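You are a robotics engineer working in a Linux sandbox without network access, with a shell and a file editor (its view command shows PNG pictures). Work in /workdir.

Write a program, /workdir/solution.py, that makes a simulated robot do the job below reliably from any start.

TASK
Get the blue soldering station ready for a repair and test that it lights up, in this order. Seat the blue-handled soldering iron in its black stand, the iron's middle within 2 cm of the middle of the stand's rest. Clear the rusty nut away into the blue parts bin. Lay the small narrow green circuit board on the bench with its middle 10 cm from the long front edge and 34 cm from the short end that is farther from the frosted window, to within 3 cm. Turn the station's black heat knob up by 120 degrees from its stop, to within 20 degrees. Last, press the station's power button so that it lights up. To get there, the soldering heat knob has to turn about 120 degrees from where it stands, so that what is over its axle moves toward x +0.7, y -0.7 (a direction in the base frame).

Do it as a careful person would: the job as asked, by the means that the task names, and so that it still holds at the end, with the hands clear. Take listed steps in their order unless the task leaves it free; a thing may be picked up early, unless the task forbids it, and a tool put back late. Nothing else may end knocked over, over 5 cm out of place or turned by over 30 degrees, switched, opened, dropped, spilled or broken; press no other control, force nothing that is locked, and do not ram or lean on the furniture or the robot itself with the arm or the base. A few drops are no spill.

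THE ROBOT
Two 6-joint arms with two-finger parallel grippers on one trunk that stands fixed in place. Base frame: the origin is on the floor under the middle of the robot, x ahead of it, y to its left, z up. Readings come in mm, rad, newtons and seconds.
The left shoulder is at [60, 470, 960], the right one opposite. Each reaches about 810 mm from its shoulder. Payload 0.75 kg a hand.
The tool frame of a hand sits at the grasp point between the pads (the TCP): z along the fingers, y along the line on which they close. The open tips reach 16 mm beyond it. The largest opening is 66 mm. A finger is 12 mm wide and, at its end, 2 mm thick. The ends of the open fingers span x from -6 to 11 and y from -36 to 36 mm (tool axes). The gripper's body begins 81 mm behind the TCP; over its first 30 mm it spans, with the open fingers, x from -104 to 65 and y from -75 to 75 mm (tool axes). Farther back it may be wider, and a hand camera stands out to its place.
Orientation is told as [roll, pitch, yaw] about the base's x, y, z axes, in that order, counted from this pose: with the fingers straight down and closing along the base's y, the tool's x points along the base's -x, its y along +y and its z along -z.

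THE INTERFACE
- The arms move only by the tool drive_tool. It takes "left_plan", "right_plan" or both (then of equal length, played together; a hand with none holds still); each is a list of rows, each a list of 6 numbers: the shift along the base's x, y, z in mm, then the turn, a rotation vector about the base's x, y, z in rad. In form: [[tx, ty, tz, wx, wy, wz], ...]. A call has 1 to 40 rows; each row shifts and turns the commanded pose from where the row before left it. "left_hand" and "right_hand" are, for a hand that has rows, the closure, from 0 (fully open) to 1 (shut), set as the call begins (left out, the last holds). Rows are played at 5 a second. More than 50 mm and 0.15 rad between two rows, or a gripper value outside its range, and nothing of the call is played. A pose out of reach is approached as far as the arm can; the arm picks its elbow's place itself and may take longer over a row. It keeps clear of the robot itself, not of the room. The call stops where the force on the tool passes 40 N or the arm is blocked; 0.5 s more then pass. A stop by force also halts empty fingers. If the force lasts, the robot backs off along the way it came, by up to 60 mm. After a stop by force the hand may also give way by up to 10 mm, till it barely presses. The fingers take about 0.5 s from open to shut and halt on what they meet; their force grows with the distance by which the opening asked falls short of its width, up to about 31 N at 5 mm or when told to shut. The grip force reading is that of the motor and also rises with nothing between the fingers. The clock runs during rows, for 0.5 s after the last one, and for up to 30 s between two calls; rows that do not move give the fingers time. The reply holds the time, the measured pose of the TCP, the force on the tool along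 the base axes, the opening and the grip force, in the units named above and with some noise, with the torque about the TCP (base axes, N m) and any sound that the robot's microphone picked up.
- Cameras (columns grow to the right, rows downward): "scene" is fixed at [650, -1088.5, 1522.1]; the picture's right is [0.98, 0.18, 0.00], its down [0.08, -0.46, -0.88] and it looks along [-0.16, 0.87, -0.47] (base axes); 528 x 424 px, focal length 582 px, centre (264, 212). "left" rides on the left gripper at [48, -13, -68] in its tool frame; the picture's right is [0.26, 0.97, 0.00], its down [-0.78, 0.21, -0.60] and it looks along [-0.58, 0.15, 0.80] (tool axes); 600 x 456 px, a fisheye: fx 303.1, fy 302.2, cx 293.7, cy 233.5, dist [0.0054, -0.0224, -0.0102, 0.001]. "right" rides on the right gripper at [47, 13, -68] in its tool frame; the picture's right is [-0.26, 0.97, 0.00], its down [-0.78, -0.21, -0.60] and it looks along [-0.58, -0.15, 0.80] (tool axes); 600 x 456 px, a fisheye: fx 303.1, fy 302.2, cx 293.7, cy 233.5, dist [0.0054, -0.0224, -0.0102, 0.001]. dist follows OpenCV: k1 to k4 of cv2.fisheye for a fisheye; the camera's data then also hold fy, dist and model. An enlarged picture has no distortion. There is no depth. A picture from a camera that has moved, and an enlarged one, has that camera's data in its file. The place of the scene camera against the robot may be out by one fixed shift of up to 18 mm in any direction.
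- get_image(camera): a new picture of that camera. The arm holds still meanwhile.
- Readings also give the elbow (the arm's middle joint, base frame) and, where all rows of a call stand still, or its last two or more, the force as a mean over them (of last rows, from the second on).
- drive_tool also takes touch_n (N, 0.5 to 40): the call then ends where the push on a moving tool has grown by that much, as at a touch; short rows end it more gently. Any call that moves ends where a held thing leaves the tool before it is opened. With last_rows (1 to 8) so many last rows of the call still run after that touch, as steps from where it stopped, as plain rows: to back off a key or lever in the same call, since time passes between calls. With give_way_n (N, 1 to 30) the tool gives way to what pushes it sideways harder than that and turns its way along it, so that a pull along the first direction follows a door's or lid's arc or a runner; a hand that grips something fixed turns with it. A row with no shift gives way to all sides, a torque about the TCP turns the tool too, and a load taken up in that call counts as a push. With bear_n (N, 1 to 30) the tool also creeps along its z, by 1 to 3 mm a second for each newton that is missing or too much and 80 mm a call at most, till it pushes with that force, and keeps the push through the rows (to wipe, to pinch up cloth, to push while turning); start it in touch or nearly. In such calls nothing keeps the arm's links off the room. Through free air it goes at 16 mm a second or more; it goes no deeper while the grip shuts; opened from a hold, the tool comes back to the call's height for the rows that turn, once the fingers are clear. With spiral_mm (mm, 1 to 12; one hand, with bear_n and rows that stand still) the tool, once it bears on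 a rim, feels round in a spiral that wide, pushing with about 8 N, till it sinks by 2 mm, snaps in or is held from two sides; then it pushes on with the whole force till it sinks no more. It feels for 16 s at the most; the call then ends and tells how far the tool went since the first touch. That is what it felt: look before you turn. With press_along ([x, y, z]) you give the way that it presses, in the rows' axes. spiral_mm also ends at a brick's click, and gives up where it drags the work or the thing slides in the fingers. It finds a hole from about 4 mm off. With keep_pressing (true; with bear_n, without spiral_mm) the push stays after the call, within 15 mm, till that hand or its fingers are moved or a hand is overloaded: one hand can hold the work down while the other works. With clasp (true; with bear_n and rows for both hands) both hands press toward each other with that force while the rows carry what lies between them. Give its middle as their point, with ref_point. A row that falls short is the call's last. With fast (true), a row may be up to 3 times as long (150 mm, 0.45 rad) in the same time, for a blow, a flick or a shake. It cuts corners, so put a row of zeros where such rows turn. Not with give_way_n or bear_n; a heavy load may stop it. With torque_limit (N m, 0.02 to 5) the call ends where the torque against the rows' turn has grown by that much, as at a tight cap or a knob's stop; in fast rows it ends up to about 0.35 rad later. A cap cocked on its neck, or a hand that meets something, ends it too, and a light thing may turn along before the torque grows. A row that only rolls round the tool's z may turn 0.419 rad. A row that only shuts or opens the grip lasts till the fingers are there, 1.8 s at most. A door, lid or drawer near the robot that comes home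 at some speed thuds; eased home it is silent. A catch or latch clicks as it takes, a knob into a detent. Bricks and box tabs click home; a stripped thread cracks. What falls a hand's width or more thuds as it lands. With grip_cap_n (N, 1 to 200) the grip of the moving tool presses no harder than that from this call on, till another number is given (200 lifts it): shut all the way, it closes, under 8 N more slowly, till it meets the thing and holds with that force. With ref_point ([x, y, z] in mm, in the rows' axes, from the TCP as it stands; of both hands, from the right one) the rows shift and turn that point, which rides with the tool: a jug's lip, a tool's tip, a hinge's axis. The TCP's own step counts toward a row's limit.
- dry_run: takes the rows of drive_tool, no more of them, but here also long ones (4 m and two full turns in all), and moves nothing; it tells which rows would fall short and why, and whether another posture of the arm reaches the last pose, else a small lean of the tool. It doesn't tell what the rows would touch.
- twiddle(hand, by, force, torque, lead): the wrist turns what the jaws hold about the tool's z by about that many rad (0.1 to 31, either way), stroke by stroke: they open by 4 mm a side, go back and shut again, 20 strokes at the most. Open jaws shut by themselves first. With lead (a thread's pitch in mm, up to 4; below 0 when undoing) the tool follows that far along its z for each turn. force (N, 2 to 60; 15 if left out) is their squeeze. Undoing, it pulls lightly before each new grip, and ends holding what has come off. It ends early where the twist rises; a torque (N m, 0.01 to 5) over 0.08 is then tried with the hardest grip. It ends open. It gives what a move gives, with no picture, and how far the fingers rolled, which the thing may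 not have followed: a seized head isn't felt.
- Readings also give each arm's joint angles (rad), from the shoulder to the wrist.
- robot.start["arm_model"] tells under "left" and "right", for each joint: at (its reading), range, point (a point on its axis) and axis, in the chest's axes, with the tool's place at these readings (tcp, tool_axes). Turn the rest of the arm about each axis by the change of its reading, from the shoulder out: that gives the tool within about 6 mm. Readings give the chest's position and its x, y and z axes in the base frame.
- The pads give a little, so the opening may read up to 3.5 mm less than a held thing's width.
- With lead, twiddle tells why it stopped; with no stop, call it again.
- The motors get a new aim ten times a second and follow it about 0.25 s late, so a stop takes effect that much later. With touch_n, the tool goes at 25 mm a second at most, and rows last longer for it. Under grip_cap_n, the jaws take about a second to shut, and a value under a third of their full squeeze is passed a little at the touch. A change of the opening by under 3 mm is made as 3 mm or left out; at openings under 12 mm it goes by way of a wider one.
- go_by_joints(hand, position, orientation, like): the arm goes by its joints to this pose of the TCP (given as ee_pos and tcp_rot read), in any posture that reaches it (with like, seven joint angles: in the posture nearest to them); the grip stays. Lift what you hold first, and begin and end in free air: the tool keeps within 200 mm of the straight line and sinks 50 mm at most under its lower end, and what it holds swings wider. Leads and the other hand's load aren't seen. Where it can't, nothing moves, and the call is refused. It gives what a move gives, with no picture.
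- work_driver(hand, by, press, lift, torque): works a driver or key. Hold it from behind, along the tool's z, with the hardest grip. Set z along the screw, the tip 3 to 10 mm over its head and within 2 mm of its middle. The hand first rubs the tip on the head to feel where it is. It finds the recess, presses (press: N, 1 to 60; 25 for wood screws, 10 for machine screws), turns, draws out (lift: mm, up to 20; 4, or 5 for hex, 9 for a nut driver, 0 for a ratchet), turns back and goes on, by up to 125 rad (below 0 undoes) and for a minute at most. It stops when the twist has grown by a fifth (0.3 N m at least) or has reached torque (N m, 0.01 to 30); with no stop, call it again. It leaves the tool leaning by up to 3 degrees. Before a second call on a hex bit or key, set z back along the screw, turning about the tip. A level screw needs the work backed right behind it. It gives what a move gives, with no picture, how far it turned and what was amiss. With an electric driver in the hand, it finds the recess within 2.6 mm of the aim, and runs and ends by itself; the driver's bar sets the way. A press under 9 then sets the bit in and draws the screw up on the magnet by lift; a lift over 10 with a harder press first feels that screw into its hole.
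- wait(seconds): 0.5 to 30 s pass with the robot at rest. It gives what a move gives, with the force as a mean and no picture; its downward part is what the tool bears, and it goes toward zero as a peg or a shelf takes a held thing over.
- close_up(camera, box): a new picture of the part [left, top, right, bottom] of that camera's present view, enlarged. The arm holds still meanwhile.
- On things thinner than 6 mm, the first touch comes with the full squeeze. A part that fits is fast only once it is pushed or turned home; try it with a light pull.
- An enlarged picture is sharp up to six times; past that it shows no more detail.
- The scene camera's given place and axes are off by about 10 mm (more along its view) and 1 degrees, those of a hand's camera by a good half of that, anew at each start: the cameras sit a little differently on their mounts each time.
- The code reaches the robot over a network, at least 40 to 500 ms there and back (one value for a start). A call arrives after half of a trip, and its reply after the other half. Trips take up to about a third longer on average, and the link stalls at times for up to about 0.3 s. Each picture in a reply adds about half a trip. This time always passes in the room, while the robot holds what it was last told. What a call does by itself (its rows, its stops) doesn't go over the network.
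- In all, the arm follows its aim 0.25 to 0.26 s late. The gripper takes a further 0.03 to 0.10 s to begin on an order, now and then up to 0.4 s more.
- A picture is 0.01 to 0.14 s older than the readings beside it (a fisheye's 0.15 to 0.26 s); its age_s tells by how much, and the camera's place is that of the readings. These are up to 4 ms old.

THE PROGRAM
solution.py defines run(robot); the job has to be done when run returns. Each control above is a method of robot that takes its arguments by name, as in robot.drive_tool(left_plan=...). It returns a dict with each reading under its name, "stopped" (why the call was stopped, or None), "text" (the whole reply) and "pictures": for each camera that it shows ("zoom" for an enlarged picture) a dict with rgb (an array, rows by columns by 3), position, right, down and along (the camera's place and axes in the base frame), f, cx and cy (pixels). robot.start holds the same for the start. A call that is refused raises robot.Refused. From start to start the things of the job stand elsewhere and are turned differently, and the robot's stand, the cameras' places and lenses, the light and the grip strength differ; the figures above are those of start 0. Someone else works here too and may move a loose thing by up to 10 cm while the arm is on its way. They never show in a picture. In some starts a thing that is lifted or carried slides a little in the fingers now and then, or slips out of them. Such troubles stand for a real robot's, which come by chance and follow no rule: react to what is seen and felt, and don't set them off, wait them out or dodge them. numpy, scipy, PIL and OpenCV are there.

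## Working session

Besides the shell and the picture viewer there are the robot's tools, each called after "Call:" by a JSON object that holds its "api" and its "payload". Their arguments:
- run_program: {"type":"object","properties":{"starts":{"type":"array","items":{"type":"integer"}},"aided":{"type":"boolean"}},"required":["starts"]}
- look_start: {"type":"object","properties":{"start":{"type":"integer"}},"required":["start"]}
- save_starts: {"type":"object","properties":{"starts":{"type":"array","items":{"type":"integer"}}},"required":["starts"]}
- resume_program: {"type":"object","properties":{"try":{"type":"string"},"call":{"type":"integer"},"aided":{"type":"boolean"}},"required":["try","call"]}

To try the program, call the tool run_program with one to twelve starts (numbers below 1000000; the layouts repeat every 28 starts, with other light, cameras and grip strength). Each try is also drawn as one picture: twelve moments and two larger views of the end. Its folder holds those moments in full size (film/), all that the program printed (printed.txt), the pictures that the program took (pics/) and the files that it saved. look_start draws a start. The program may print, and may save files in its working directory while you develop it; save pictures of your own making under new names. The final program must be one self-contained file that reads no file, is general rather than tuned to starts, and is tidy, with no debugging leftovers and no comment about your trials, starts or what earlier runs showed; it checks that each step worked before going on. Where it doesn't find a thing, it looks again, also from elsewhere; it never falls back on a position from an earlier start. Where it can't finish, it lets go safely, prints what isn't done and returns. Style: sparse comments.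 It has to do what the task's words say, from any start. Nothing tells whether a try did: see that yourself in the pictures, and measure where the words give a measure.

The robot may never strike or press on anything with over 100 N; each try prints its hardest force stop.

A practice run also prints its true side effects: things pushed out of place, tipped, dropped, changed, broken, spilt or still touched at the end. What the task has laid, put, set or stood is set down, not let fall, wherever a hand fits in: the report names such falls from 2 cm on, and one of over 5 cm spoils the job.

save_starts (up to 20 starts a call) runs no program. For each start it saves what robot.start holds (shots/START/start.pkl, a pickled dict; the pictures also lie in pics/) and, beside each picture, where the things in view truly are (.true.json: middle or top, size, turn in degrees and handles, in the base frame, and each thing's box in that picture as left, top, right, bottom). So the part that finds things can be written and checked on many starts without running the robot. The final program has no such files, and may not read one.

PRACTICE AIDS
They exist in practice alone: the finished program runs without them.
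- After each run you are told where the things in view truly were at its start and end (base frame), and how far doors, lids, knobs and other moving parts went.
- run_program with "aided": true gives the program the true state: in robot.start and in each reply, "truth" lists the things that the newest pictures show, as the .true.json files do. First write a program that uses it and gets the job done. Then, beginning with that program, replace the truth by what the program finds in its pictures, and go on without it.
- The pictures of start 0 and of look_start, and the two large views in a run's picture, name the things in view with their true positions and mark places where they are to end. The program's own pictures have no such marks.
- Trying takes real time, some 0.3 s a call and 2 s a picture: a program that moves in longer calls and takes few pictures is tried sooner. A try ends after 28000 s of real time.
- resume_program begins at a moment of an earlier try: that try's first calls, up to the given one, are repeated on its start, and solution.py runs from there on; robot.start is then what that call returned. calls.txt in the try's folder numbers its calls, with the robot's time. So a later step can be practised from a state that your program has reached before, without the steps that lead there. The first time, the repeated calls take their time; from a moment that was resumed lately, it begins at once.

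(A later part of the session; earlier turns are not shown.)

View /workdir/dev/b1.png

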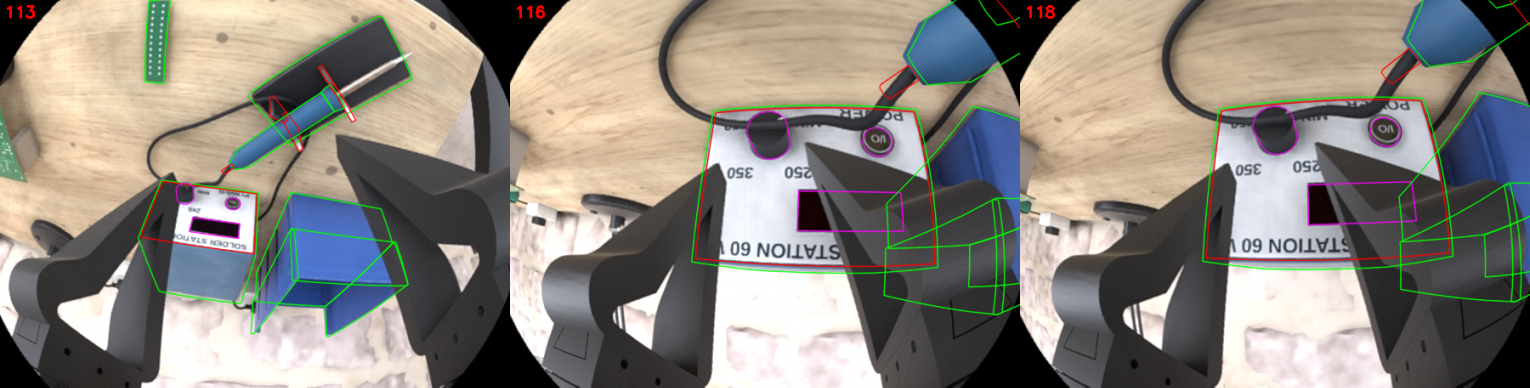

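```bash
cd /workdir; wc -l src/*.py dev/wrap.py; cat dev/build.sh; ls
```

```text
   94 src/a_kin.py
  222 src/b_view.py
  278 src/c_things.py
  147 src/d_arm.py
  272 src/e_cell.py
  544 src/f_job.py
   63 dev/wrap.py
 1620 total
#!/bin/bash
# build.sh [final]: the practice build sends its chatter to trace.txt
cd /workdir
if [ "$1" = final ]; then cat src/*.py > solution.py; else
{ cat src/*.py; sed 's/\bprint(/_say(/g' dev/wrap.py; cat <<'PY'
def _say(*a):
    with open('trace.txt','a') as f: print(*a,file=f)
PY
} > solution.py; fi
python3 -c "exec(open('solution.py').read())"
dev
pics
runs
shots
solution.py
src
start0
```

```bash
cd /workdir; cat src/a_kin.py src/b_view.py
```

```text
"""Ready the soldering station: iron into its stand, nut into the bin, board to its place, heat up, power on."""
import copy
import functools
import itertools

import cv2
import numpy as np
from scipy.optimize import least_squares
from scipy.sparse.csgraph import connected_components
from scipy.spatial import cKDTree
from scipy.spatial.transform import Rotation

TOP = 900.0
UP = np.array([0.0, 0.0, 1.0])


class Trouble(Exception):
    pass


def unit(v):
    return np.asarray(v, float) / np.linalg.norm(v)


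def degrees(first, last, step):
    return np.radians(np.arange(first, last + step / 2, step))


def bearing(v):
    return np.arctan2(v[1], v[0])


def turn(axis, angle):
    return Rotation.from_rotvec(unit(axis) * angle).as_matrix()


def rotvec(R):
    return Rotation.from_matrix(R).as_rotvec()


def rx(a):
    c, s = np.cos(a), np.sin(a)
    return np.array([[1, 0, 0], [0, c, -s], [0, s, c]])


def ry(a):
    c, s = np.cos(a), np.sin(a)
    return np.array([[c, 0, s], [0, 1, 0], [-s, 0, c]])


def rz(a):
    c, s = np.cos(a), np.sin(a)
    return np.array([[c, -s, 0], [s, c, 0], [0, 0, 1]])


# ---------------------------------------------------------------- kinematics

DOWN = np.diag([-1.0, 1.0, -1.0])
SHOULDER = {"left": np.array([60, 470, 960.0]), "right": np.array([60, -470, 960.0])}
UPPER, KINK, FORE, HAND = np.hypot(60, 300), np.arctan2(60, 300), 300.0, 199.8


def hand_rot(heading, tilt=0.0):
    return rz(heading) @ ry(-tilt) @ DOWN


def chain(side, q):
    """Elbow, wrist, TCP and tool axes."""
    elbow = SHOULDER[side] + rz(q[0]) @ ry(q[1] + KINK) @ [0, 0, UPPER]
    fore = rz(q[0]) @ ry(q[1] + q[2] - np.pi / 2)
    wrist = elbow + fore[:, 0] * FORE
    R = fore @ rx(q[3]) @ ry(q[4]) @ rx(q[5]) @ ry(np.pi / 2)
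    return elbow, wrist, wrist + R[:, 2] * HAND, R


def fk(side, q):
    return chain(side, q)[2:]


def ik(side, p, R):
    w = p - R[:, 2] * HAND - SHOULDER[side]
    cos = (w @ w - UPPER**2 - FORE**2) / (2 * UPPER * FORE)
    if cos >= 1:
        return None
    bend, q0 = np.arccos(cos), np.arctan2(w[1], w[0])
    q1 = np.arctan2(np.hypot(w[0], w[1]), w[2]) - np.arctan2(FORE * np.sin(bend), UPPER + FORE * cos) - KINK
    M = (rz(q0) @ ry(q1 + bend + KINK - np.pi / 2)).T @ R @ ry(-np.pi / 2)
    return np.array([q0, q1, bend + KINK, np.arctan2(M[1, 0], -M[2, 0]),
                     np.arccos(np.clip(M[0, 0], -1, 1)), np.arctan2(M[0, 1], M[0, 2])])


def read_pose(side, reply):
    R = Rotation.from_euler("xyz", reply[side + "_tcp_rot"]).as_matrix() @ DOWN
    return np.array(reply[side + "_ee_pos"], float), R


# ---------------------------------------------------------------- cameras

# Cross-sections of a finger in the tool frame: z, x from, x to, y from, y to (y counted from the pad).
FINGER = np.array([[16, -0.4, 9.5, 0, 1.5], [-32, -17, 18.5, 4.2, 23.4], [-52, -27, 27.5, 6, 26], [-70, -27, 27, 7.5, 26]])
FINGERTIP = np.array([[15.1, 14.5, -14], [9.5, 0.2, 16], [-0.4, 0, 16], [-10.6, 2.6, -14]])
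MAP_ORIGIN, MAP_SIZE = np.array([120.0, -620.0]), (800, 900)


def blur(image, sigma):
    return cv2.GaussianBlur(np.asarray(image, np.float32), (0, 0), sigma)


def morph(mask, op, size):
    kernel = cv2.getStructuringElement(cv2.MORPH_ELLIPSE, (size, size))
    return cv2.morphologyEx(mask.astype(np.uint8), op, kernel) > 0


def wire(corners, n=5):
    """Points along all lines between the corners, since a fisheye bends them."""
    return np.concatenate([np.linspace(a, b, n) for a, b in itertools.combinations(np.asarray(corners, float), 2)])


class Camera:
    """A hand's fisheye: its lens, its place on the hand and the colour in which it sees the bench."""

    def __init__(self, picture, tool):
        self.f = np.array([picture["f"], picture["fy"]])
        self.centre = np.array([picture["cx"], picture["cy"]])
        self.angle = np.linspace(0, 1.45, 300)
        self.radius = self.angle * np.polyval([*picture["dist"][::-1], 1], self.angle**2)
        height, width = picture["rgb"].shape[:2]
        grid = np.dstack(np.meshgrid(np.arange(width), np.arange(height)))
        self.disc = np.linalg.norm((grid - self.centre) / self.f, axis=2) < 1.02
        axes = Rotation.from_matrix(np.c_[picture["right"], picture["down"], picture["along"]]).as_matrix()
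        self.p, self.R = tool[1].T @ (picture["position"] - tool[0]), tool[1].T @ axes
        self.tint = None

    def pixel(self, X):
        r = np.hypot(X[..., 0], X[..., 1]) + 1e-9
        scale = np.interp(np.arctan2(r, X[..., 2]), self.angle, self.radius, right=4) / r
        return self.centre + self.f * X[..., :2] * scale[..., None]

    def ray(self, pixel):
        xy = (pixel - self.centre) / self.f
        r = np.linalg.norm(xy, axis=-1, keepdims=True) + 1e-9
        angle = np.interp(r, self.radius, self.angle)
        return np.concatenate([np.sin(angle) * xy / r, np.cos(angle)], -1)

    def calibrate(self, images, gap):
        """Fit the mount to the open fingers, the only thing that is dark in all the images."""
        light = np.max([blur(image.max(2), 0.7) for image in images], 0)
        level = (np.percentile(light[100:330, 100:500], 10) + np.median(light[100:200, 200:400])) / 2
        dark = np.zeros(light.shape, np.uint8)
        dark[40:330, 60:540] = morph(light < level, cv2.MORPH_OPEN, 3)[40:330, 60:540]
        contours = sorted(cv2.findContours(dark, cv2.RETR_EXTERNAL, cv2.CHAIN_APPROX_NONE)[0], key=cv2.contourArea)[-2:]
        tips = []
        for contour, s in zip(sorted((c[:, 0] for c in contours), key=lambda c: c[:, 0].mean()), (-1, 1)):
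            apex = contour[np.argmax(contour @ [-s, -0.9])]
            model = (FINGERTIP + [0, gap / 2, 0]) * [1, s, 1]
            model = np.array([np.interp(np.linspace(0, 3, 10), range(4), axis) for axis in model.T]).T
            tips.append((contour[np.linalg.norm(contour - apex, axis=1) < 62], model))

        def mount(x):
            return self.p + x[:3], Rotation.from_rotvec(x[3:] / 100).as_matrix() @ self.R

        def misfit(x):
            p, R = mount(x)
            out = []
            for seen, model in tips:
                line = self.pixel((model - p) @ R)
                step, off = np.diff(line, axis=0), seen[:, None] - line[:-1]
                off = off - np.clip((off * step).sum(-1) / (step**2).sum(-1), 0, 1)[..., None] * step
                signed = np.linalg.norm(off, axis=-1) * np.sign(off[..., 0] * step[:, 1] - off[..., 1] * step[:, 0])
                out.append(signed[np.arange(len(seen)), np.abs(signed).argmin(1)])
            return np.concatenate(out + [x[:3] * 0.6, x[3:] * 3])

        fit = least_squares(misfit, least_squares(misfit, np.zeros(6)).x, loss="soft_l1")
        if len(tips) < 2 or np.median(np.abs(fit.fun)) > 1:
            return False
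        self.p, self.R = mount(fit.x)
        return True

    def learn_tint(self, images):
        rgb = np.concatenate([blur(image, 1.5)[self.disc][::7] for image in images]) + 2
        rgb = rgb[rgb[:, 1] > 0.6 * np.percentile(rgb[:, 1], 90)]
        chroma = np.log(rgb[:, [0, 2]] / rgb[:, [1]])
        warmth = chroma[:, 0] - chroma[:, 1]
        self.tint = np.median(chroma[warmth > np.percentile(warmth, 75)], 0)
        for _ in range(5):
            self.tint = np.median(chroma[np.linalg.norm(chroma - self.tint, axis=1) < 0.08], 0)

    def fingers(self, gap):
        mask = np.zeros(self.disc.shape, np.uint8)
        for s, k in itertools.product((-1, 1), range(len(FINGER) - 1)):
            corners = [(x, s * (gap / 2 + y), c[0]) for c in FINGER[k:k + 2] for x in c[1:3] for y in c[3:5]]
            outline = cv2.convexHull(self.pixel((wire(corners) - self.p) @ self.R).astype(np.int32))
            cv2.fillConvexPoly(mask, outline, 1)
        return morph(mask, cv2.MORPH_DILATE, 9)


def offset_doubt(side, q, angle, shift):
    """Covariance of joint offsets that turn the hand by about that angle, yet shift the TCP only that far."""
    J = np.array([(fk(side, q + e)[0] - fk(side, q)[0]) / 1e-5 for e in np.eye(6) * 1e-5]).T
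    return np.linalg.inv(np.eye(6) / angle**2 + J.T @ J / shift**2)


class View:
    """A picture with its colours told relative to the bench's wood, and the pose it was taken from."""

    def __init__(self, side, camera, image, q, gap, offset):
        self.side, self.camera, self.image, self.q, self.gap = side, camera, image, q, gap
        rgb = blur(image, 0.8) + 2
        self.red, self.blue = np.moveaxis(np.log(rgb[..., [0, 2]] / rgb[..., [1]]) - camera.tint, 2, 0).astype(np.float32)
        woody = (np.abs(blur(self.red, 1.5)) < 0.09) & (np.abs(blur(self.blue, 1.5)) < 0.11) & camera.disc
        fingers = camera.fingers(gap)
        sample = rgb[..., 1][woody & ~fingers]
        self.light = np.log(rgb[..., 1] / (np.median(sample) if len(sample) > 2000 else 150))
        self.wood = woody & (self.light > -0.6)
        self.seen = camera.disc & ~(fingers & ~morph(self.wood, cv2.MORPH_OPEN, 5))
        self.colours = colours(self)
        self.place(offset)

    def pose(self, offset):
        p, R = fk(self.side, self.q + offset)
        return p + R @ self.camera.p, R @ self.camera.R

    def place(self, offset):
        self.offset = offset
        self.p, self.R = self.pose(offset)

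    def pixel(self, X):
        return self.camera.pixel((X - self.p) @ self.R)

    def sample(self, image, X):
        """Values of the image where the points X appear; zero outside the picture."""
        px = np.rint(self.pixel(X)).astype(int)
        x, y = px[..., 0], px[..., 1]
        inside = (x >= 0) & (y >= 0) & (x < image.shape[1]) & (y < image.shape[0])
        return image[y * inside, x * inside] * inside

    def grain(self):
        """The wood's grain seen from above at 1 mm a pixel, and how well each pixel is seen."""
        axes = [MAP_ORIGIN[i] + np.arange(1.5, MAP_SIZE[i], 4) for i in (0, 1)]
        X = np.dstack(np.meshgrid(*axes, [TOP]))
        px = cv2.resize(self.pixel(X).astype(np.float32), MAP_SIZE)
        footprint = ((X - self.p) ** 2).sum(-1) / (self.p[2] - TOP) / self.camera.f[0]
        footprint = cv2.resize(footprint.astype(np.float32), MAP_SIZE)
        thin = self.light < cv2.morphologyEx(self.light, cv2.MORPH_CLOSE, np.ones((7, 7))) - 0.35
        clean = morph(self.wood & self.seen & ~thin, cv2.MORPH_ERODE, 7).astype(np.uint8)
        mask = (cv2.remap(clean, px, None, cv2.INTER_NEAREST) * (footprint < 3)).astype(np.float32)
        flat = cv2.remap(self.light, px, None, cv2.INTER_LINEAR) * mask
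        fine, coarse = (blur(flat, s) / (blur(mask, s) + 1e-4) for s in (1, 4))
        return np.clip((fine - coarse) * mask, -0.05, 0.05), mask / np.maximum(footprint, 0.7) ** 2


def match_grain(first, second, reach, half=20):
    """Patches of the first grain found again in the second: places in both, and the weight of the match."""
    shared = cv2.blur(((first[1] > 0) & (second[1] > 0)).astype(np.float32), (2 * half + 1,) * 2)
    m, found = half + reach + 1, []
    for y, x in np.argwhere(shared[m:-m:half, m:-m:half] > 0.55) * half + m:
        score = cv2.matchTemplate(second[0][y - m:y + m + 1, x - m:x + m + 1],
                                  first[0][y - half:y + half + 1, x - half:x + half + 1], cv2.TM_CCOEFF_NORMED)
        _, best, _, (i, j) = cv2.minMaxLoc(score[1:-1, 1:-1])
        n = score[j:j + 3, i:i + 3].astype(float)
        twist = (n[2, 2] + n[0, 0] - n[0, 2] - n[2, 0]) / 4
        sharp = -np.array([[n[1, 2] + n[1, 0] - 2 * best, twist], [twist, n[2, 1] + n[0, 1] - 2 * best]])
        if best > 0.4 and n.max() <= best and np.linalg.det(sharp) > 1e-5:
            shift = np.clip(np.linalg.solve(sharp, [n[1, 2] - n[1, 0], n[2, 1] - n[0, 1]]) / 2, -1, 1) + [i - reach, j - reach]
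            weight = np.linalg.cholesky(sharp * 6 / (1.05 - best)).T
            found.append([*(MAP_ORIGIN + [x, y]), *(MAP_ORIGIN + [x, y] + shift), *weight.ravel()])
    found = np.reshape(found, (-1, 8))
    return found[:, :2], found[:, 2:4], found[:, 4:].reshape(-1, 2, 2)


def align(views, cov, reaches, bench=None):
    """Find the joint offsets at which the views' grain agrees, with each other or with the bench's map.

    Returns their covariance and the share of patches that agree."""
    prior = np.concatenate([view.offset for view in views])
    x, info = prior.copy(), np.linalg.inv(cov)

    def rays(view, xy):
        return (np.c_[xy, np.full(len(xy), TOP)] - view.p) @ view.R

    def land(pose, ray):
        ray = ray @ pose[1].T
        return pose[0][:2] + ray[:, :2] * (TOP - pose[0][2]) / ray[:, 2:]

    def misfit(x):
        poses = [view.pose(offset) for view, offset in zip(views, x.reshape(-1, 6))]
        out = []
        for a, b, ray_a, ray_b, weight in links:
            gap = land(poses[a], ray_a) - (land(poses[b], ray_b) if b is not None else ray_b)
            scale = np.mean([(views[k].p[2] - TOP) / (poses[k][0][2] - TOP) for k in (a, b) if k is not None])
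            out.append(np.einsum("nij,nj->ni", weight, gap) * scale)
        return np.concatenate(out)

    for reach in reaches:
        grains, links = [view.grain() for view in views], []
        for a, view in enumerate(views):
            for b in [None] if bench else range(a):
                here, there, weight = match_grain(grains[a], bench or grains[b], reach)
                links.append((a, b, rays(view, here), there if bench else rays(views[b], there), weight))
        if sum(len(link[2]) for link in links) < 8:
            return cov, 0.0
        for spread in np.geomspace(reach / 2, max(reach / 12, 0.8), 8):
            r = misfit(x)
            J = np.array([(misfit(x + e) - r).ravel() / 1e-5 for e in np.eye(len(x)) * 1e-5]).T
            trust = np.repeat(1 / (1 + (r**2).sum(1) / spread**2) ** 2, 2) / spread**2
            H = J.T @ (J * trust[:, None]) + info
            x = x - np.linalg.solve(H, J.T @ (trust * r.ravel()) + info @ (x - prior))
        for view, offset in zip(views, x.reshape(-1, 6)):
            view.place(offset)
    return np.linalg.inv(H), np.mean(np.linalg.norm(misfit(x), axis=1) < 1.2)


def merge_grain(views):
    grains = [view.grain() for view in views]
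    weight = sum(w for _, w in grains)
    return sum(g * w for g, w in grains) / (weight + 1e-6), weight
```

```bash
cd /workdir; cat src/c_things.py
```

```text
# ---------------------------------------------------------------- finding things

def colours(view):
    red, blue, light = view.red, view.blue, view.light
    bluish = (blue - red > np.where(light < -1, 0.75, 0.52)) & (blue > 0.22) & (light > -2)
    grey = (np.abs(red + 0.1) < 0.2) & (np.abs(blue - 0.18) < 0.27) & ~view.wood & ~bluish
    brown = (red > 0.08) & (blue < 0.2) & (light < -0.55) & (light > -2)
    ground = cv2.morphologyEx(light, cv2.MORPH_OPEN, np.ones((9, 9)))
    return {"glint": grey & (light > ground + 0.4) & (ground < -0.8), "wood": view.wood, "green": (red < -0.3) & (blue < 0.12), "brown": brown,
            "steel": bluish & (blue < 0.26 - 0.7 * red), "navy": bluish & (blue >= 0.26 - 0.7 * red),
            "dark": (grey & (light < -0.6) | (light <= -2)) & ~brown, "pale": grey & (light >= -0.6)}


def box(x, y, z):
    return np.array(list(itertools.product(x, y, z)), float)


def rod(sections, n=12):
    """A round body along x, from (x, radius) pairs."""
    angles = np.arange(n) * 2 * np.pi / n
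    return np.array([(x, r * np.cos(a), r * np.sin(a)) for x, r in sections for a in angles])


def mirrored(corners):
    return [np.array(corners, float) * [1, s, 1] for s in (-1, 1)]


class Shape:
    """Convex parts, each with a score for every colour that may show where it appears."""

    def __init__(self, height, footprint, turns, solids, *layers, sides=1, detail=160):
        self.height, self.footprint, self.turns, self.sides, self.detail = height, np.array(footprint, float), turns, sides, detail
        self.solids = np.array(solids, float)
        self.scores = [scores for scores, _ in layers]
        self.parts = [(k + 1, part) for k, (_, parts) in enumerate(layers) for part in parts]
        self.corners = np.concatenate([part for _, part in self.parts])
        self.radius = np.linalg.norm(self.corners, axis=1).max()
        self.bounds = self.corners.min(0), self.corners.max(0)


FOREIGN = {"wood": -1, "pale": -1, "green": -1, "brown": -1, "steel": -1, "navy": -1}
V_PLATES = [[(x + t, y, z) for t in (-2, 2) for y, z in ((0, -22), (22, -22), (22, 17), (0, -4))] for x in (-29, 26)]

IRON = Shape(11, (-101, 15, 10), 2, [[(-101, -11, -11), (15, 11, 11)], [(15, -4, -4), (103, 4, 4)]],
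             ({**FOREIGN, "steel": 1, "navy": 0, "pale": -0.3},
              [rod([(-101, 5), (-89, 10), (5, 10)]), rod([(5, 10), (11, 11.5), (15, 11.5)])]),
             ({"dark": 1.5, "wood": -1, "steel": -1}, [rod([(-114, 2.5), (-103, 2.5)], 6)]))
STAND = Shape(31, (-46, 104, 35), 2,
              [[(-46, -35, -31), (104, 35, -21)], [(-31, -22, -21), (-27, 22, 18)], [(24, -22, -21), (28, 22, 18)]],
              ({**FOREIGN, "dark": 1, "glint": -2, "steel": 0, "brown": 0}, [box((-46, 104), (-35, 35), (-31, -21))]),
              ({**FOREIGN, "dark": 1, "glint": 8, "wood": -2.5, "pale": -0.3, "steel": 0, "brown": 0}, [half for plate in V_PLATES for half in mirrored(plate)]))
NUT = Shape(6, (-11, 11, 11), 1, [[(-11, -11, -6), (11, 11, 6)]],
            ({**FOREIGN, "brown": 1, "dark": 0.2}, [rod([(-6, 12), (6, 12)], 6)[:, [1, 2, 0]]]), sides=6)
BOARD = Shape(3.5, (-42, 42, 10), 1, [[(-42.5, -10, -3.5), (42.5, 10, 3.5)]],
              ({**FOREIGN, "green": 1, "pale": 0.3}, [box((-42.5, 42.5), (-10, 10), (1.5, 3.5))]), sides=2)
BIN = Shape(62, (-117, 117, 75), 2,
            [[(-117, -75, -62), (117, 75, -59)], [(-117, -75, -62), (117, -68, 63)], [(-117, 68, -62), (117, 75, 63)],
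             [(-117, -75, -62), (-110, 75, 63)], [(110, -75, -62), (117, 75, 63)]],
            ({**FOREIGN, "navy": 1, "steel": 0.2, "pale": -0.15, "dark": 0.2},
             [box((-113, 113), (-71, 71), (-62, 0)), box((-116, -112), (-75, 75), (0, 63)),
              *mirrored([(x, y, z) for y in (70, 75) for x, z in ((-113, 0), (113, 0), (116, 63), (-116, 63))])]))
DISPLAY = (-10.3, 44.7), (29, 49.6)
CONTROLS = [rod([(-15.5, 10.5), (0, 10.5)], 24) + [0, -26, 0], rod([(-3, 8.3), (0, 8.3)], 24) + [0, 34, 0], box((0, 0), *DISPLAY)]
STATION = Shape(26, (0, 150, 65), 4, [[(0, -65, -26), (150, 65, 69)], [(-15, -37, -11), (0, -15, 11)]],
                ({**FOREIGN, "steel": 1, "navy": 0, "pale": -0.3}, [box((0, 150), (-65, 65), (-26, 69))]),
                ({**FOREIGN, "pale": 1, "dark": -0.3, "steel": -0.3}, [box((0, 0), (-63, 63), (-24, 67))]),
                ({"dark": 2, "pale": -2, "wood": -2}, CONTROLS))
PANEL = Shape(26, STATION.footprint, 1, STATION.solids, ({"dark": 1, "brown": 1, "glint": 1, "pale": -1, "wood": -1}, CONTROLS), detail=480)


class Thing:
    def __init__(self, shape, p, R, score=0.0, quality=0.0, seen=0.0):
        self.shape, self.p, self.R = shape, np.asarray(p, float), R
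        self.score, self.quality, self.seen = score, quality, seen

    def world(self, X):
        return self.p + np.asarray(X) @ self.R.T

    def held_by(self, p, R):
        return Thing(self.shape, p + R @ self.p, R @ self.R)


def evidence(view, scores):
    return (sum(view.colours[name] * np.float32(score) for name, score in scores.items()) * view.seen).astype(np.float32)


class Cutout:
    """A view's evidence for a shape, redrawn without distortion around the place where it is expected."""

    def __init__(self, view, shape, centre):
        distance, size = np.linalg.norm(centre - view.p), shape.detail
        z = (centre - view.p) / distance
        x = unit(np.cross(view.R[:, 1], z))
        reach = np.tan(min(np.arcsin(min((1.1 * shape.radius + 15) / distance, 1)), 1.1))
        self.p, self.R, self.f, self.size = view.p, np.c_[x, np.cross(z, x), z], size / 2 / reach, size
        self.weight = (distance / self.f) ** 2 * 200 / max(distance, 120)
        grid = (np.arange(size) - size / 2) / self.f
        px = view.pixel(view.p + np.dstack(np.meshgrid(grid, grid, [1.0])) @ self.R.T).astype(np.float32)
        layers = [evidence(view, scores) for scores in shape.scores] + [view.seen.astype(np.float32)]
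        *self.layers, self.seen = [cv2.remap(layer, px, None, cv2.INTER_LINEAR) for layer in layers]

    def draw(self, shape, p, R):
        label = np.zeros((self.size, self.size), np.uint8)
        for layer, part in shape.parts:
            X = (part @ R.T + p - self.p) @ self.R
            px = X[:, :2] / np.maximum(X[:, 2:], 10) * self.f + self.size / 2
            cv2.fillConvexPoly(label, cv2.convexHull((px * 16).astype(np.int32)), layer, shift=4)
        return label

    def score(self, shape, p, R):
        label = self.draw(shape, p, R)
        return self.weight * sum(layer[label == k + 1].sum() for k, layer in enumerate(self.layers))


def fit(guess, views, moves=None, first_step=8.0):
    """Shift and turn a thing till its outline fits the views. Each move is a shift and a turn, for about 1 mm."""
    shape = guess.shape
    if moves is None:
        moves = [[*guess.R[:, 0], 0, 0, 0], [*guess.R[:, 1], 0, 0, 0], [0, 0, 0, 0, 0, 1.5 / shape.radius]]
    moves = np.array(moves, float)
    cutouts = [Cutout(view, shape, guess.p) for view in views]
    cutouts = [c for c in cutouts if c.seen[c.draw(shape, guess.p, guess.R) > 0].any()]

    def pose(x):
        return guess.p + x @ moves[:, :3], Rotation.from_rotvec(x @ moves[:, 3:]).as_matrix() @ guess.R

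    def score(x):
        return sum(c.score(shape, *pose(x)) for c in cutouts)

    x, step = np.zeros(len(moves)), first_step
    best, ways = score(x), [np.array(w) for w in itertools.product((-1, 0, 1), repeat=len(moves)) if 0 < np.abs(w).sum() < 3]
    for _ in range(40):
        before = best
        for way in ways:
            value = score(x + step * way)
            if value > best:
                best, x = value, x + step * way
        step /= 1 if best > before else 2
        if step < 0.4:
            break
    shown = [(c, c.seen[c.draw(shape, *pose(x)) > 0]) for c in cutouts]
    area = sum(c.weight * seen.sum() for c, seen in shown)
    return Thing(shape, *pose(x), best, best / (area + 1e-6), max([seen.mean() for _, seen in shown if seen.size], default=0))


def fit_seated(stand, views):
    """The best fit of the iron with its handle in one of the stand's Vs, either way round, nose down or tail down."""
    fits = []
    for flip, (ahead, dip) in itertools.product((0, np.pi), ((40, 0.1), (22, -0.3))):
        lying = stand.R @ rz(flip)
        R = lying @ ry(dip)
        lever = ahead * R[:, 0]
        moves = [[*R[:, 0], 0, 0, 0]] + [[*np.cross(axis, lever) / 50, *axis / 50] for axis in (R[:, 1], UP)]
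        fits.append(fit(Thing(IRON, stand.p + lying @ [-28, 0, 9] + lever, R), views, moves, 4.0))
    return max(fits, key=lambda thing: thing.score)


def plan_grid(cell, height):
    axes = [MAP_ORIGIN[i] + np.arange(0, MAP_SIZE[i], cell) for i in (0, 1)]
    return np.dstack(np.meshgrid(*axes, [height]))


def search(shape, views, allowed, height, tries=3):
    """The best fit among the places where the plan view at that height resembles the shape's footprint."""
    cell = 2 if shape.radius < 120 else 4
    X = plan_grid(cell, TOP + height)
    votes = sum(view.sample(evidence(view, shape.scores[0]), X) for view in views)
    plan = (votes / (0.3 + sum(view.sample(view.seen, X) * 1.0 for view in views))).astype(np.float32)
    back, front, side = shape.footprint
    middle, length = (front + back) / 2, (front - back) / 2
    span = np.arange(-(n := int(np.hypot(length, side) + 14) // cell), n + 1) * cell
    yaws, maps = np.arange(0, np.pi, np.pi / 24 if length > 2 * 11 else np.pi), []
    for yaw in yaws:
        local = np.abs(np.dstack(np.meshgrid(span, span)) @ rz(yaw)[:2, :2]) - [length, side]
        inner, ring = local.max(2) <= 0, (local.max(2) > 3) & (local.max(2) < 13)
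        maps.append(cv2.filter2D(plan + 1, -1, inner / inner.sum() - 0.8 * ring / ring.sum()))
    strength, found = np.max(maps, 0) * allowed(X), []
    for _ in range(tries):
        at = np.unravel_index(strength.argmax(), strength.shape)
        if strength[at] < 0.3:
            break
        yaw = yaws[np.argmax([m[at] for m in maps])]
        turned = [rz(yaw + 2 * np.pi * k / shape.turns) for k in range(shape.turns)] + [rz(yaw + np.pi / 6)] * (len(yaws) == 1)
        fits = [fit(Thing(shape, [*(X[at] - R[:, 0] * middle)[:2], TOP + shape.height], R), views) for R in turned]
        best = max(fits, key=lambda thing: thing.score)
        best.strength = strength[at]
        found.append((best.quality + strength[at], best))
        if found[-1][0] > 1.9:
            break
        strength[np.linalg.norm(X - X[at], axis=2) < length + 10] = 0
    return max(found, key=lambda pair: pair[0], default=(0, None))[1]


def find_bench(views, station):
    """The corner nearest to the robot, and axes along the long front edge, into the depth and up."""
    X = plan_grid(2, TOP)
    wood = np.sum([view.sample(morph(view.wood & view.seen, cv2.MORPH_OPEN, 5), X) for view in views], 0)
    floor = np.sum([view.sample(morph(view.colours["pale"] & view.seen, cv2.MORPH_OPEN, 5), X) for view in views], 0)
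    # The bench's side and its shelf are of wood too, but where they show, some other view sees the floor.
    rim = X[morph((wood > 0) & (floor == 0), cv2.MORPH_OPEN, 9) & morph(floor > 0, cv2.MORPH_DILATE, 7)]
    core = X[morph(wood - 2 * floor >= 3, cv2.MORPH_OPEN, 21)]

    def edge(normal):
        count, bins = np.histogram(rim @ normal, np.percentile(core @ normal, 3) + np.arange(-200, 30, 1.0))
        count = np.convolve(count, np.ones(7), "same")
        return count.max(), bins[count.argmax()] - 1

    if len(core):
        R = max((rz(np.radians(a) - np.pi / 2) @ station.R for a in np.arange(-15, 15, 0.25)),
                key=lambda R: edge(R[:, 0])[0] + edge(R[:, 1])[0])
        (end, u), (front, v) = edge(R[:, 0]), edge(R[:, 1])
        if end > 40 and front > 100:
            return R @ [u, v, TOP], R
    return None


def hidden_by(thing, eye, X):
    """Whether the thing's bounding box lies between the eye and the points X."""
    start, way = (eye - thing.p) @ thing.R, (X - eye) @ thing.R + 1e-9
    ends = np.stack([(bound - start) / way for bound in thing.shape.bounds])
    near, far = ends.min(0).max(-1), ends.max(0).min(-1)
    return (near < far) & (near < 1)


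def distance_to(thing, X, solids=None):
    """Signed distance from the thing's solid boxes, or from the given ones."""
    local = (X - thing.p) @ thing.R
    out = []
    for low, high in thing.shape.solids if solids is None else solids:
        beyond = np.maximum(low - local, local - high)
        out.append(np.linalg.norm(np.maximum(beyond, 0), axis=-1) + np.minimum(beyond.max(-1), 0))
    return np.min(out, 0)


def outline(view, things):
    mask = np.zeros(view.seen.shape, np.uint8)
    for thing in things:
        for _, part in thing.shape.parts:
            px = view.pixel(thing.world(wire(part)))
            if np.abs(px).max() < 1200:
                cv2.fillConvexPoly(mask, cv2.convexHull(px.astype(np.int32)), 1)
    return mask > 0


def without(view, things):
    """The view with these things blanked out."""
    view = copy.copy(view)
    view.seen = view.seen & ~(morph(outline(view, things), cv2.MORPH_DILATE, 13) & ~view.wood)
    return view


def trace_lead(views, corner, axes, things):
    """Points that look like a thin dark line from several places, and like nothing else from any."""
    grid = np.stack(np.meshgrid(np.arange(-40, 420, 4.0), np.arange(-100, 420, 4.0), np.arange(2, 165, 4.0)), -1)
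    X = (corner + grid.reshape(-1, 3) @ axes.T).astype(np.float32)
    masks = []
    for view in views:
        dark = view.colours["dark"] & view.seen
        closed = cv2.morphologyEx(np.where(view.seen, view.light, -3).astype(np.float32), cv2.MORPH_CLOSE, np.ones((19, 19)))
        thin = dark & (view.light < closed - 0.45) & ~outline(view, [t for t in things if t.shape in (STAND, NUT, STATION)])
        clear = view.seen & ~morph(dark, cv2.MORPH_DILATE, 7)
        X = X[~view.sample(clear & view.wood, X)]
        masks.append((morph(thin, cv2.MORPH_DILATE, 5), clear))
    votes, sight = np.zeros(len(X)), np.zeros(X.shape)
    for view, (thin, clear) in zip(views, masks):
        shown = ~np.any([hidden_by(thing, view.p, X) for thing in things], 0)
        hit = view.sample(thin, X)
        votes += hit - 100.0 * (view.sample(clear, X) & shown)
        sight += hit[:, None] * (X - view.p) / np.linalg.norm(X - view.p, axis=1, keepdims=True)
    keep = (votes >= 2) & (np.linalg.norm(sight, axis=1) < 0.985 * votes)
    X = X[keep & (np.min([distance_to(thing, X) for thing in things], 0) > 5)]
    if not len(X):
        return X
    _, label = connected_components(cKDTree(X).sparse_distance_matrix(cKDTree(X), 11), directed=False)
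    long = [k for k in np.unique(label) if np.linalg.norm(np.ptp(X[label == k], axis=0)) > 45]
    return X[np.isin(label, long)]
```

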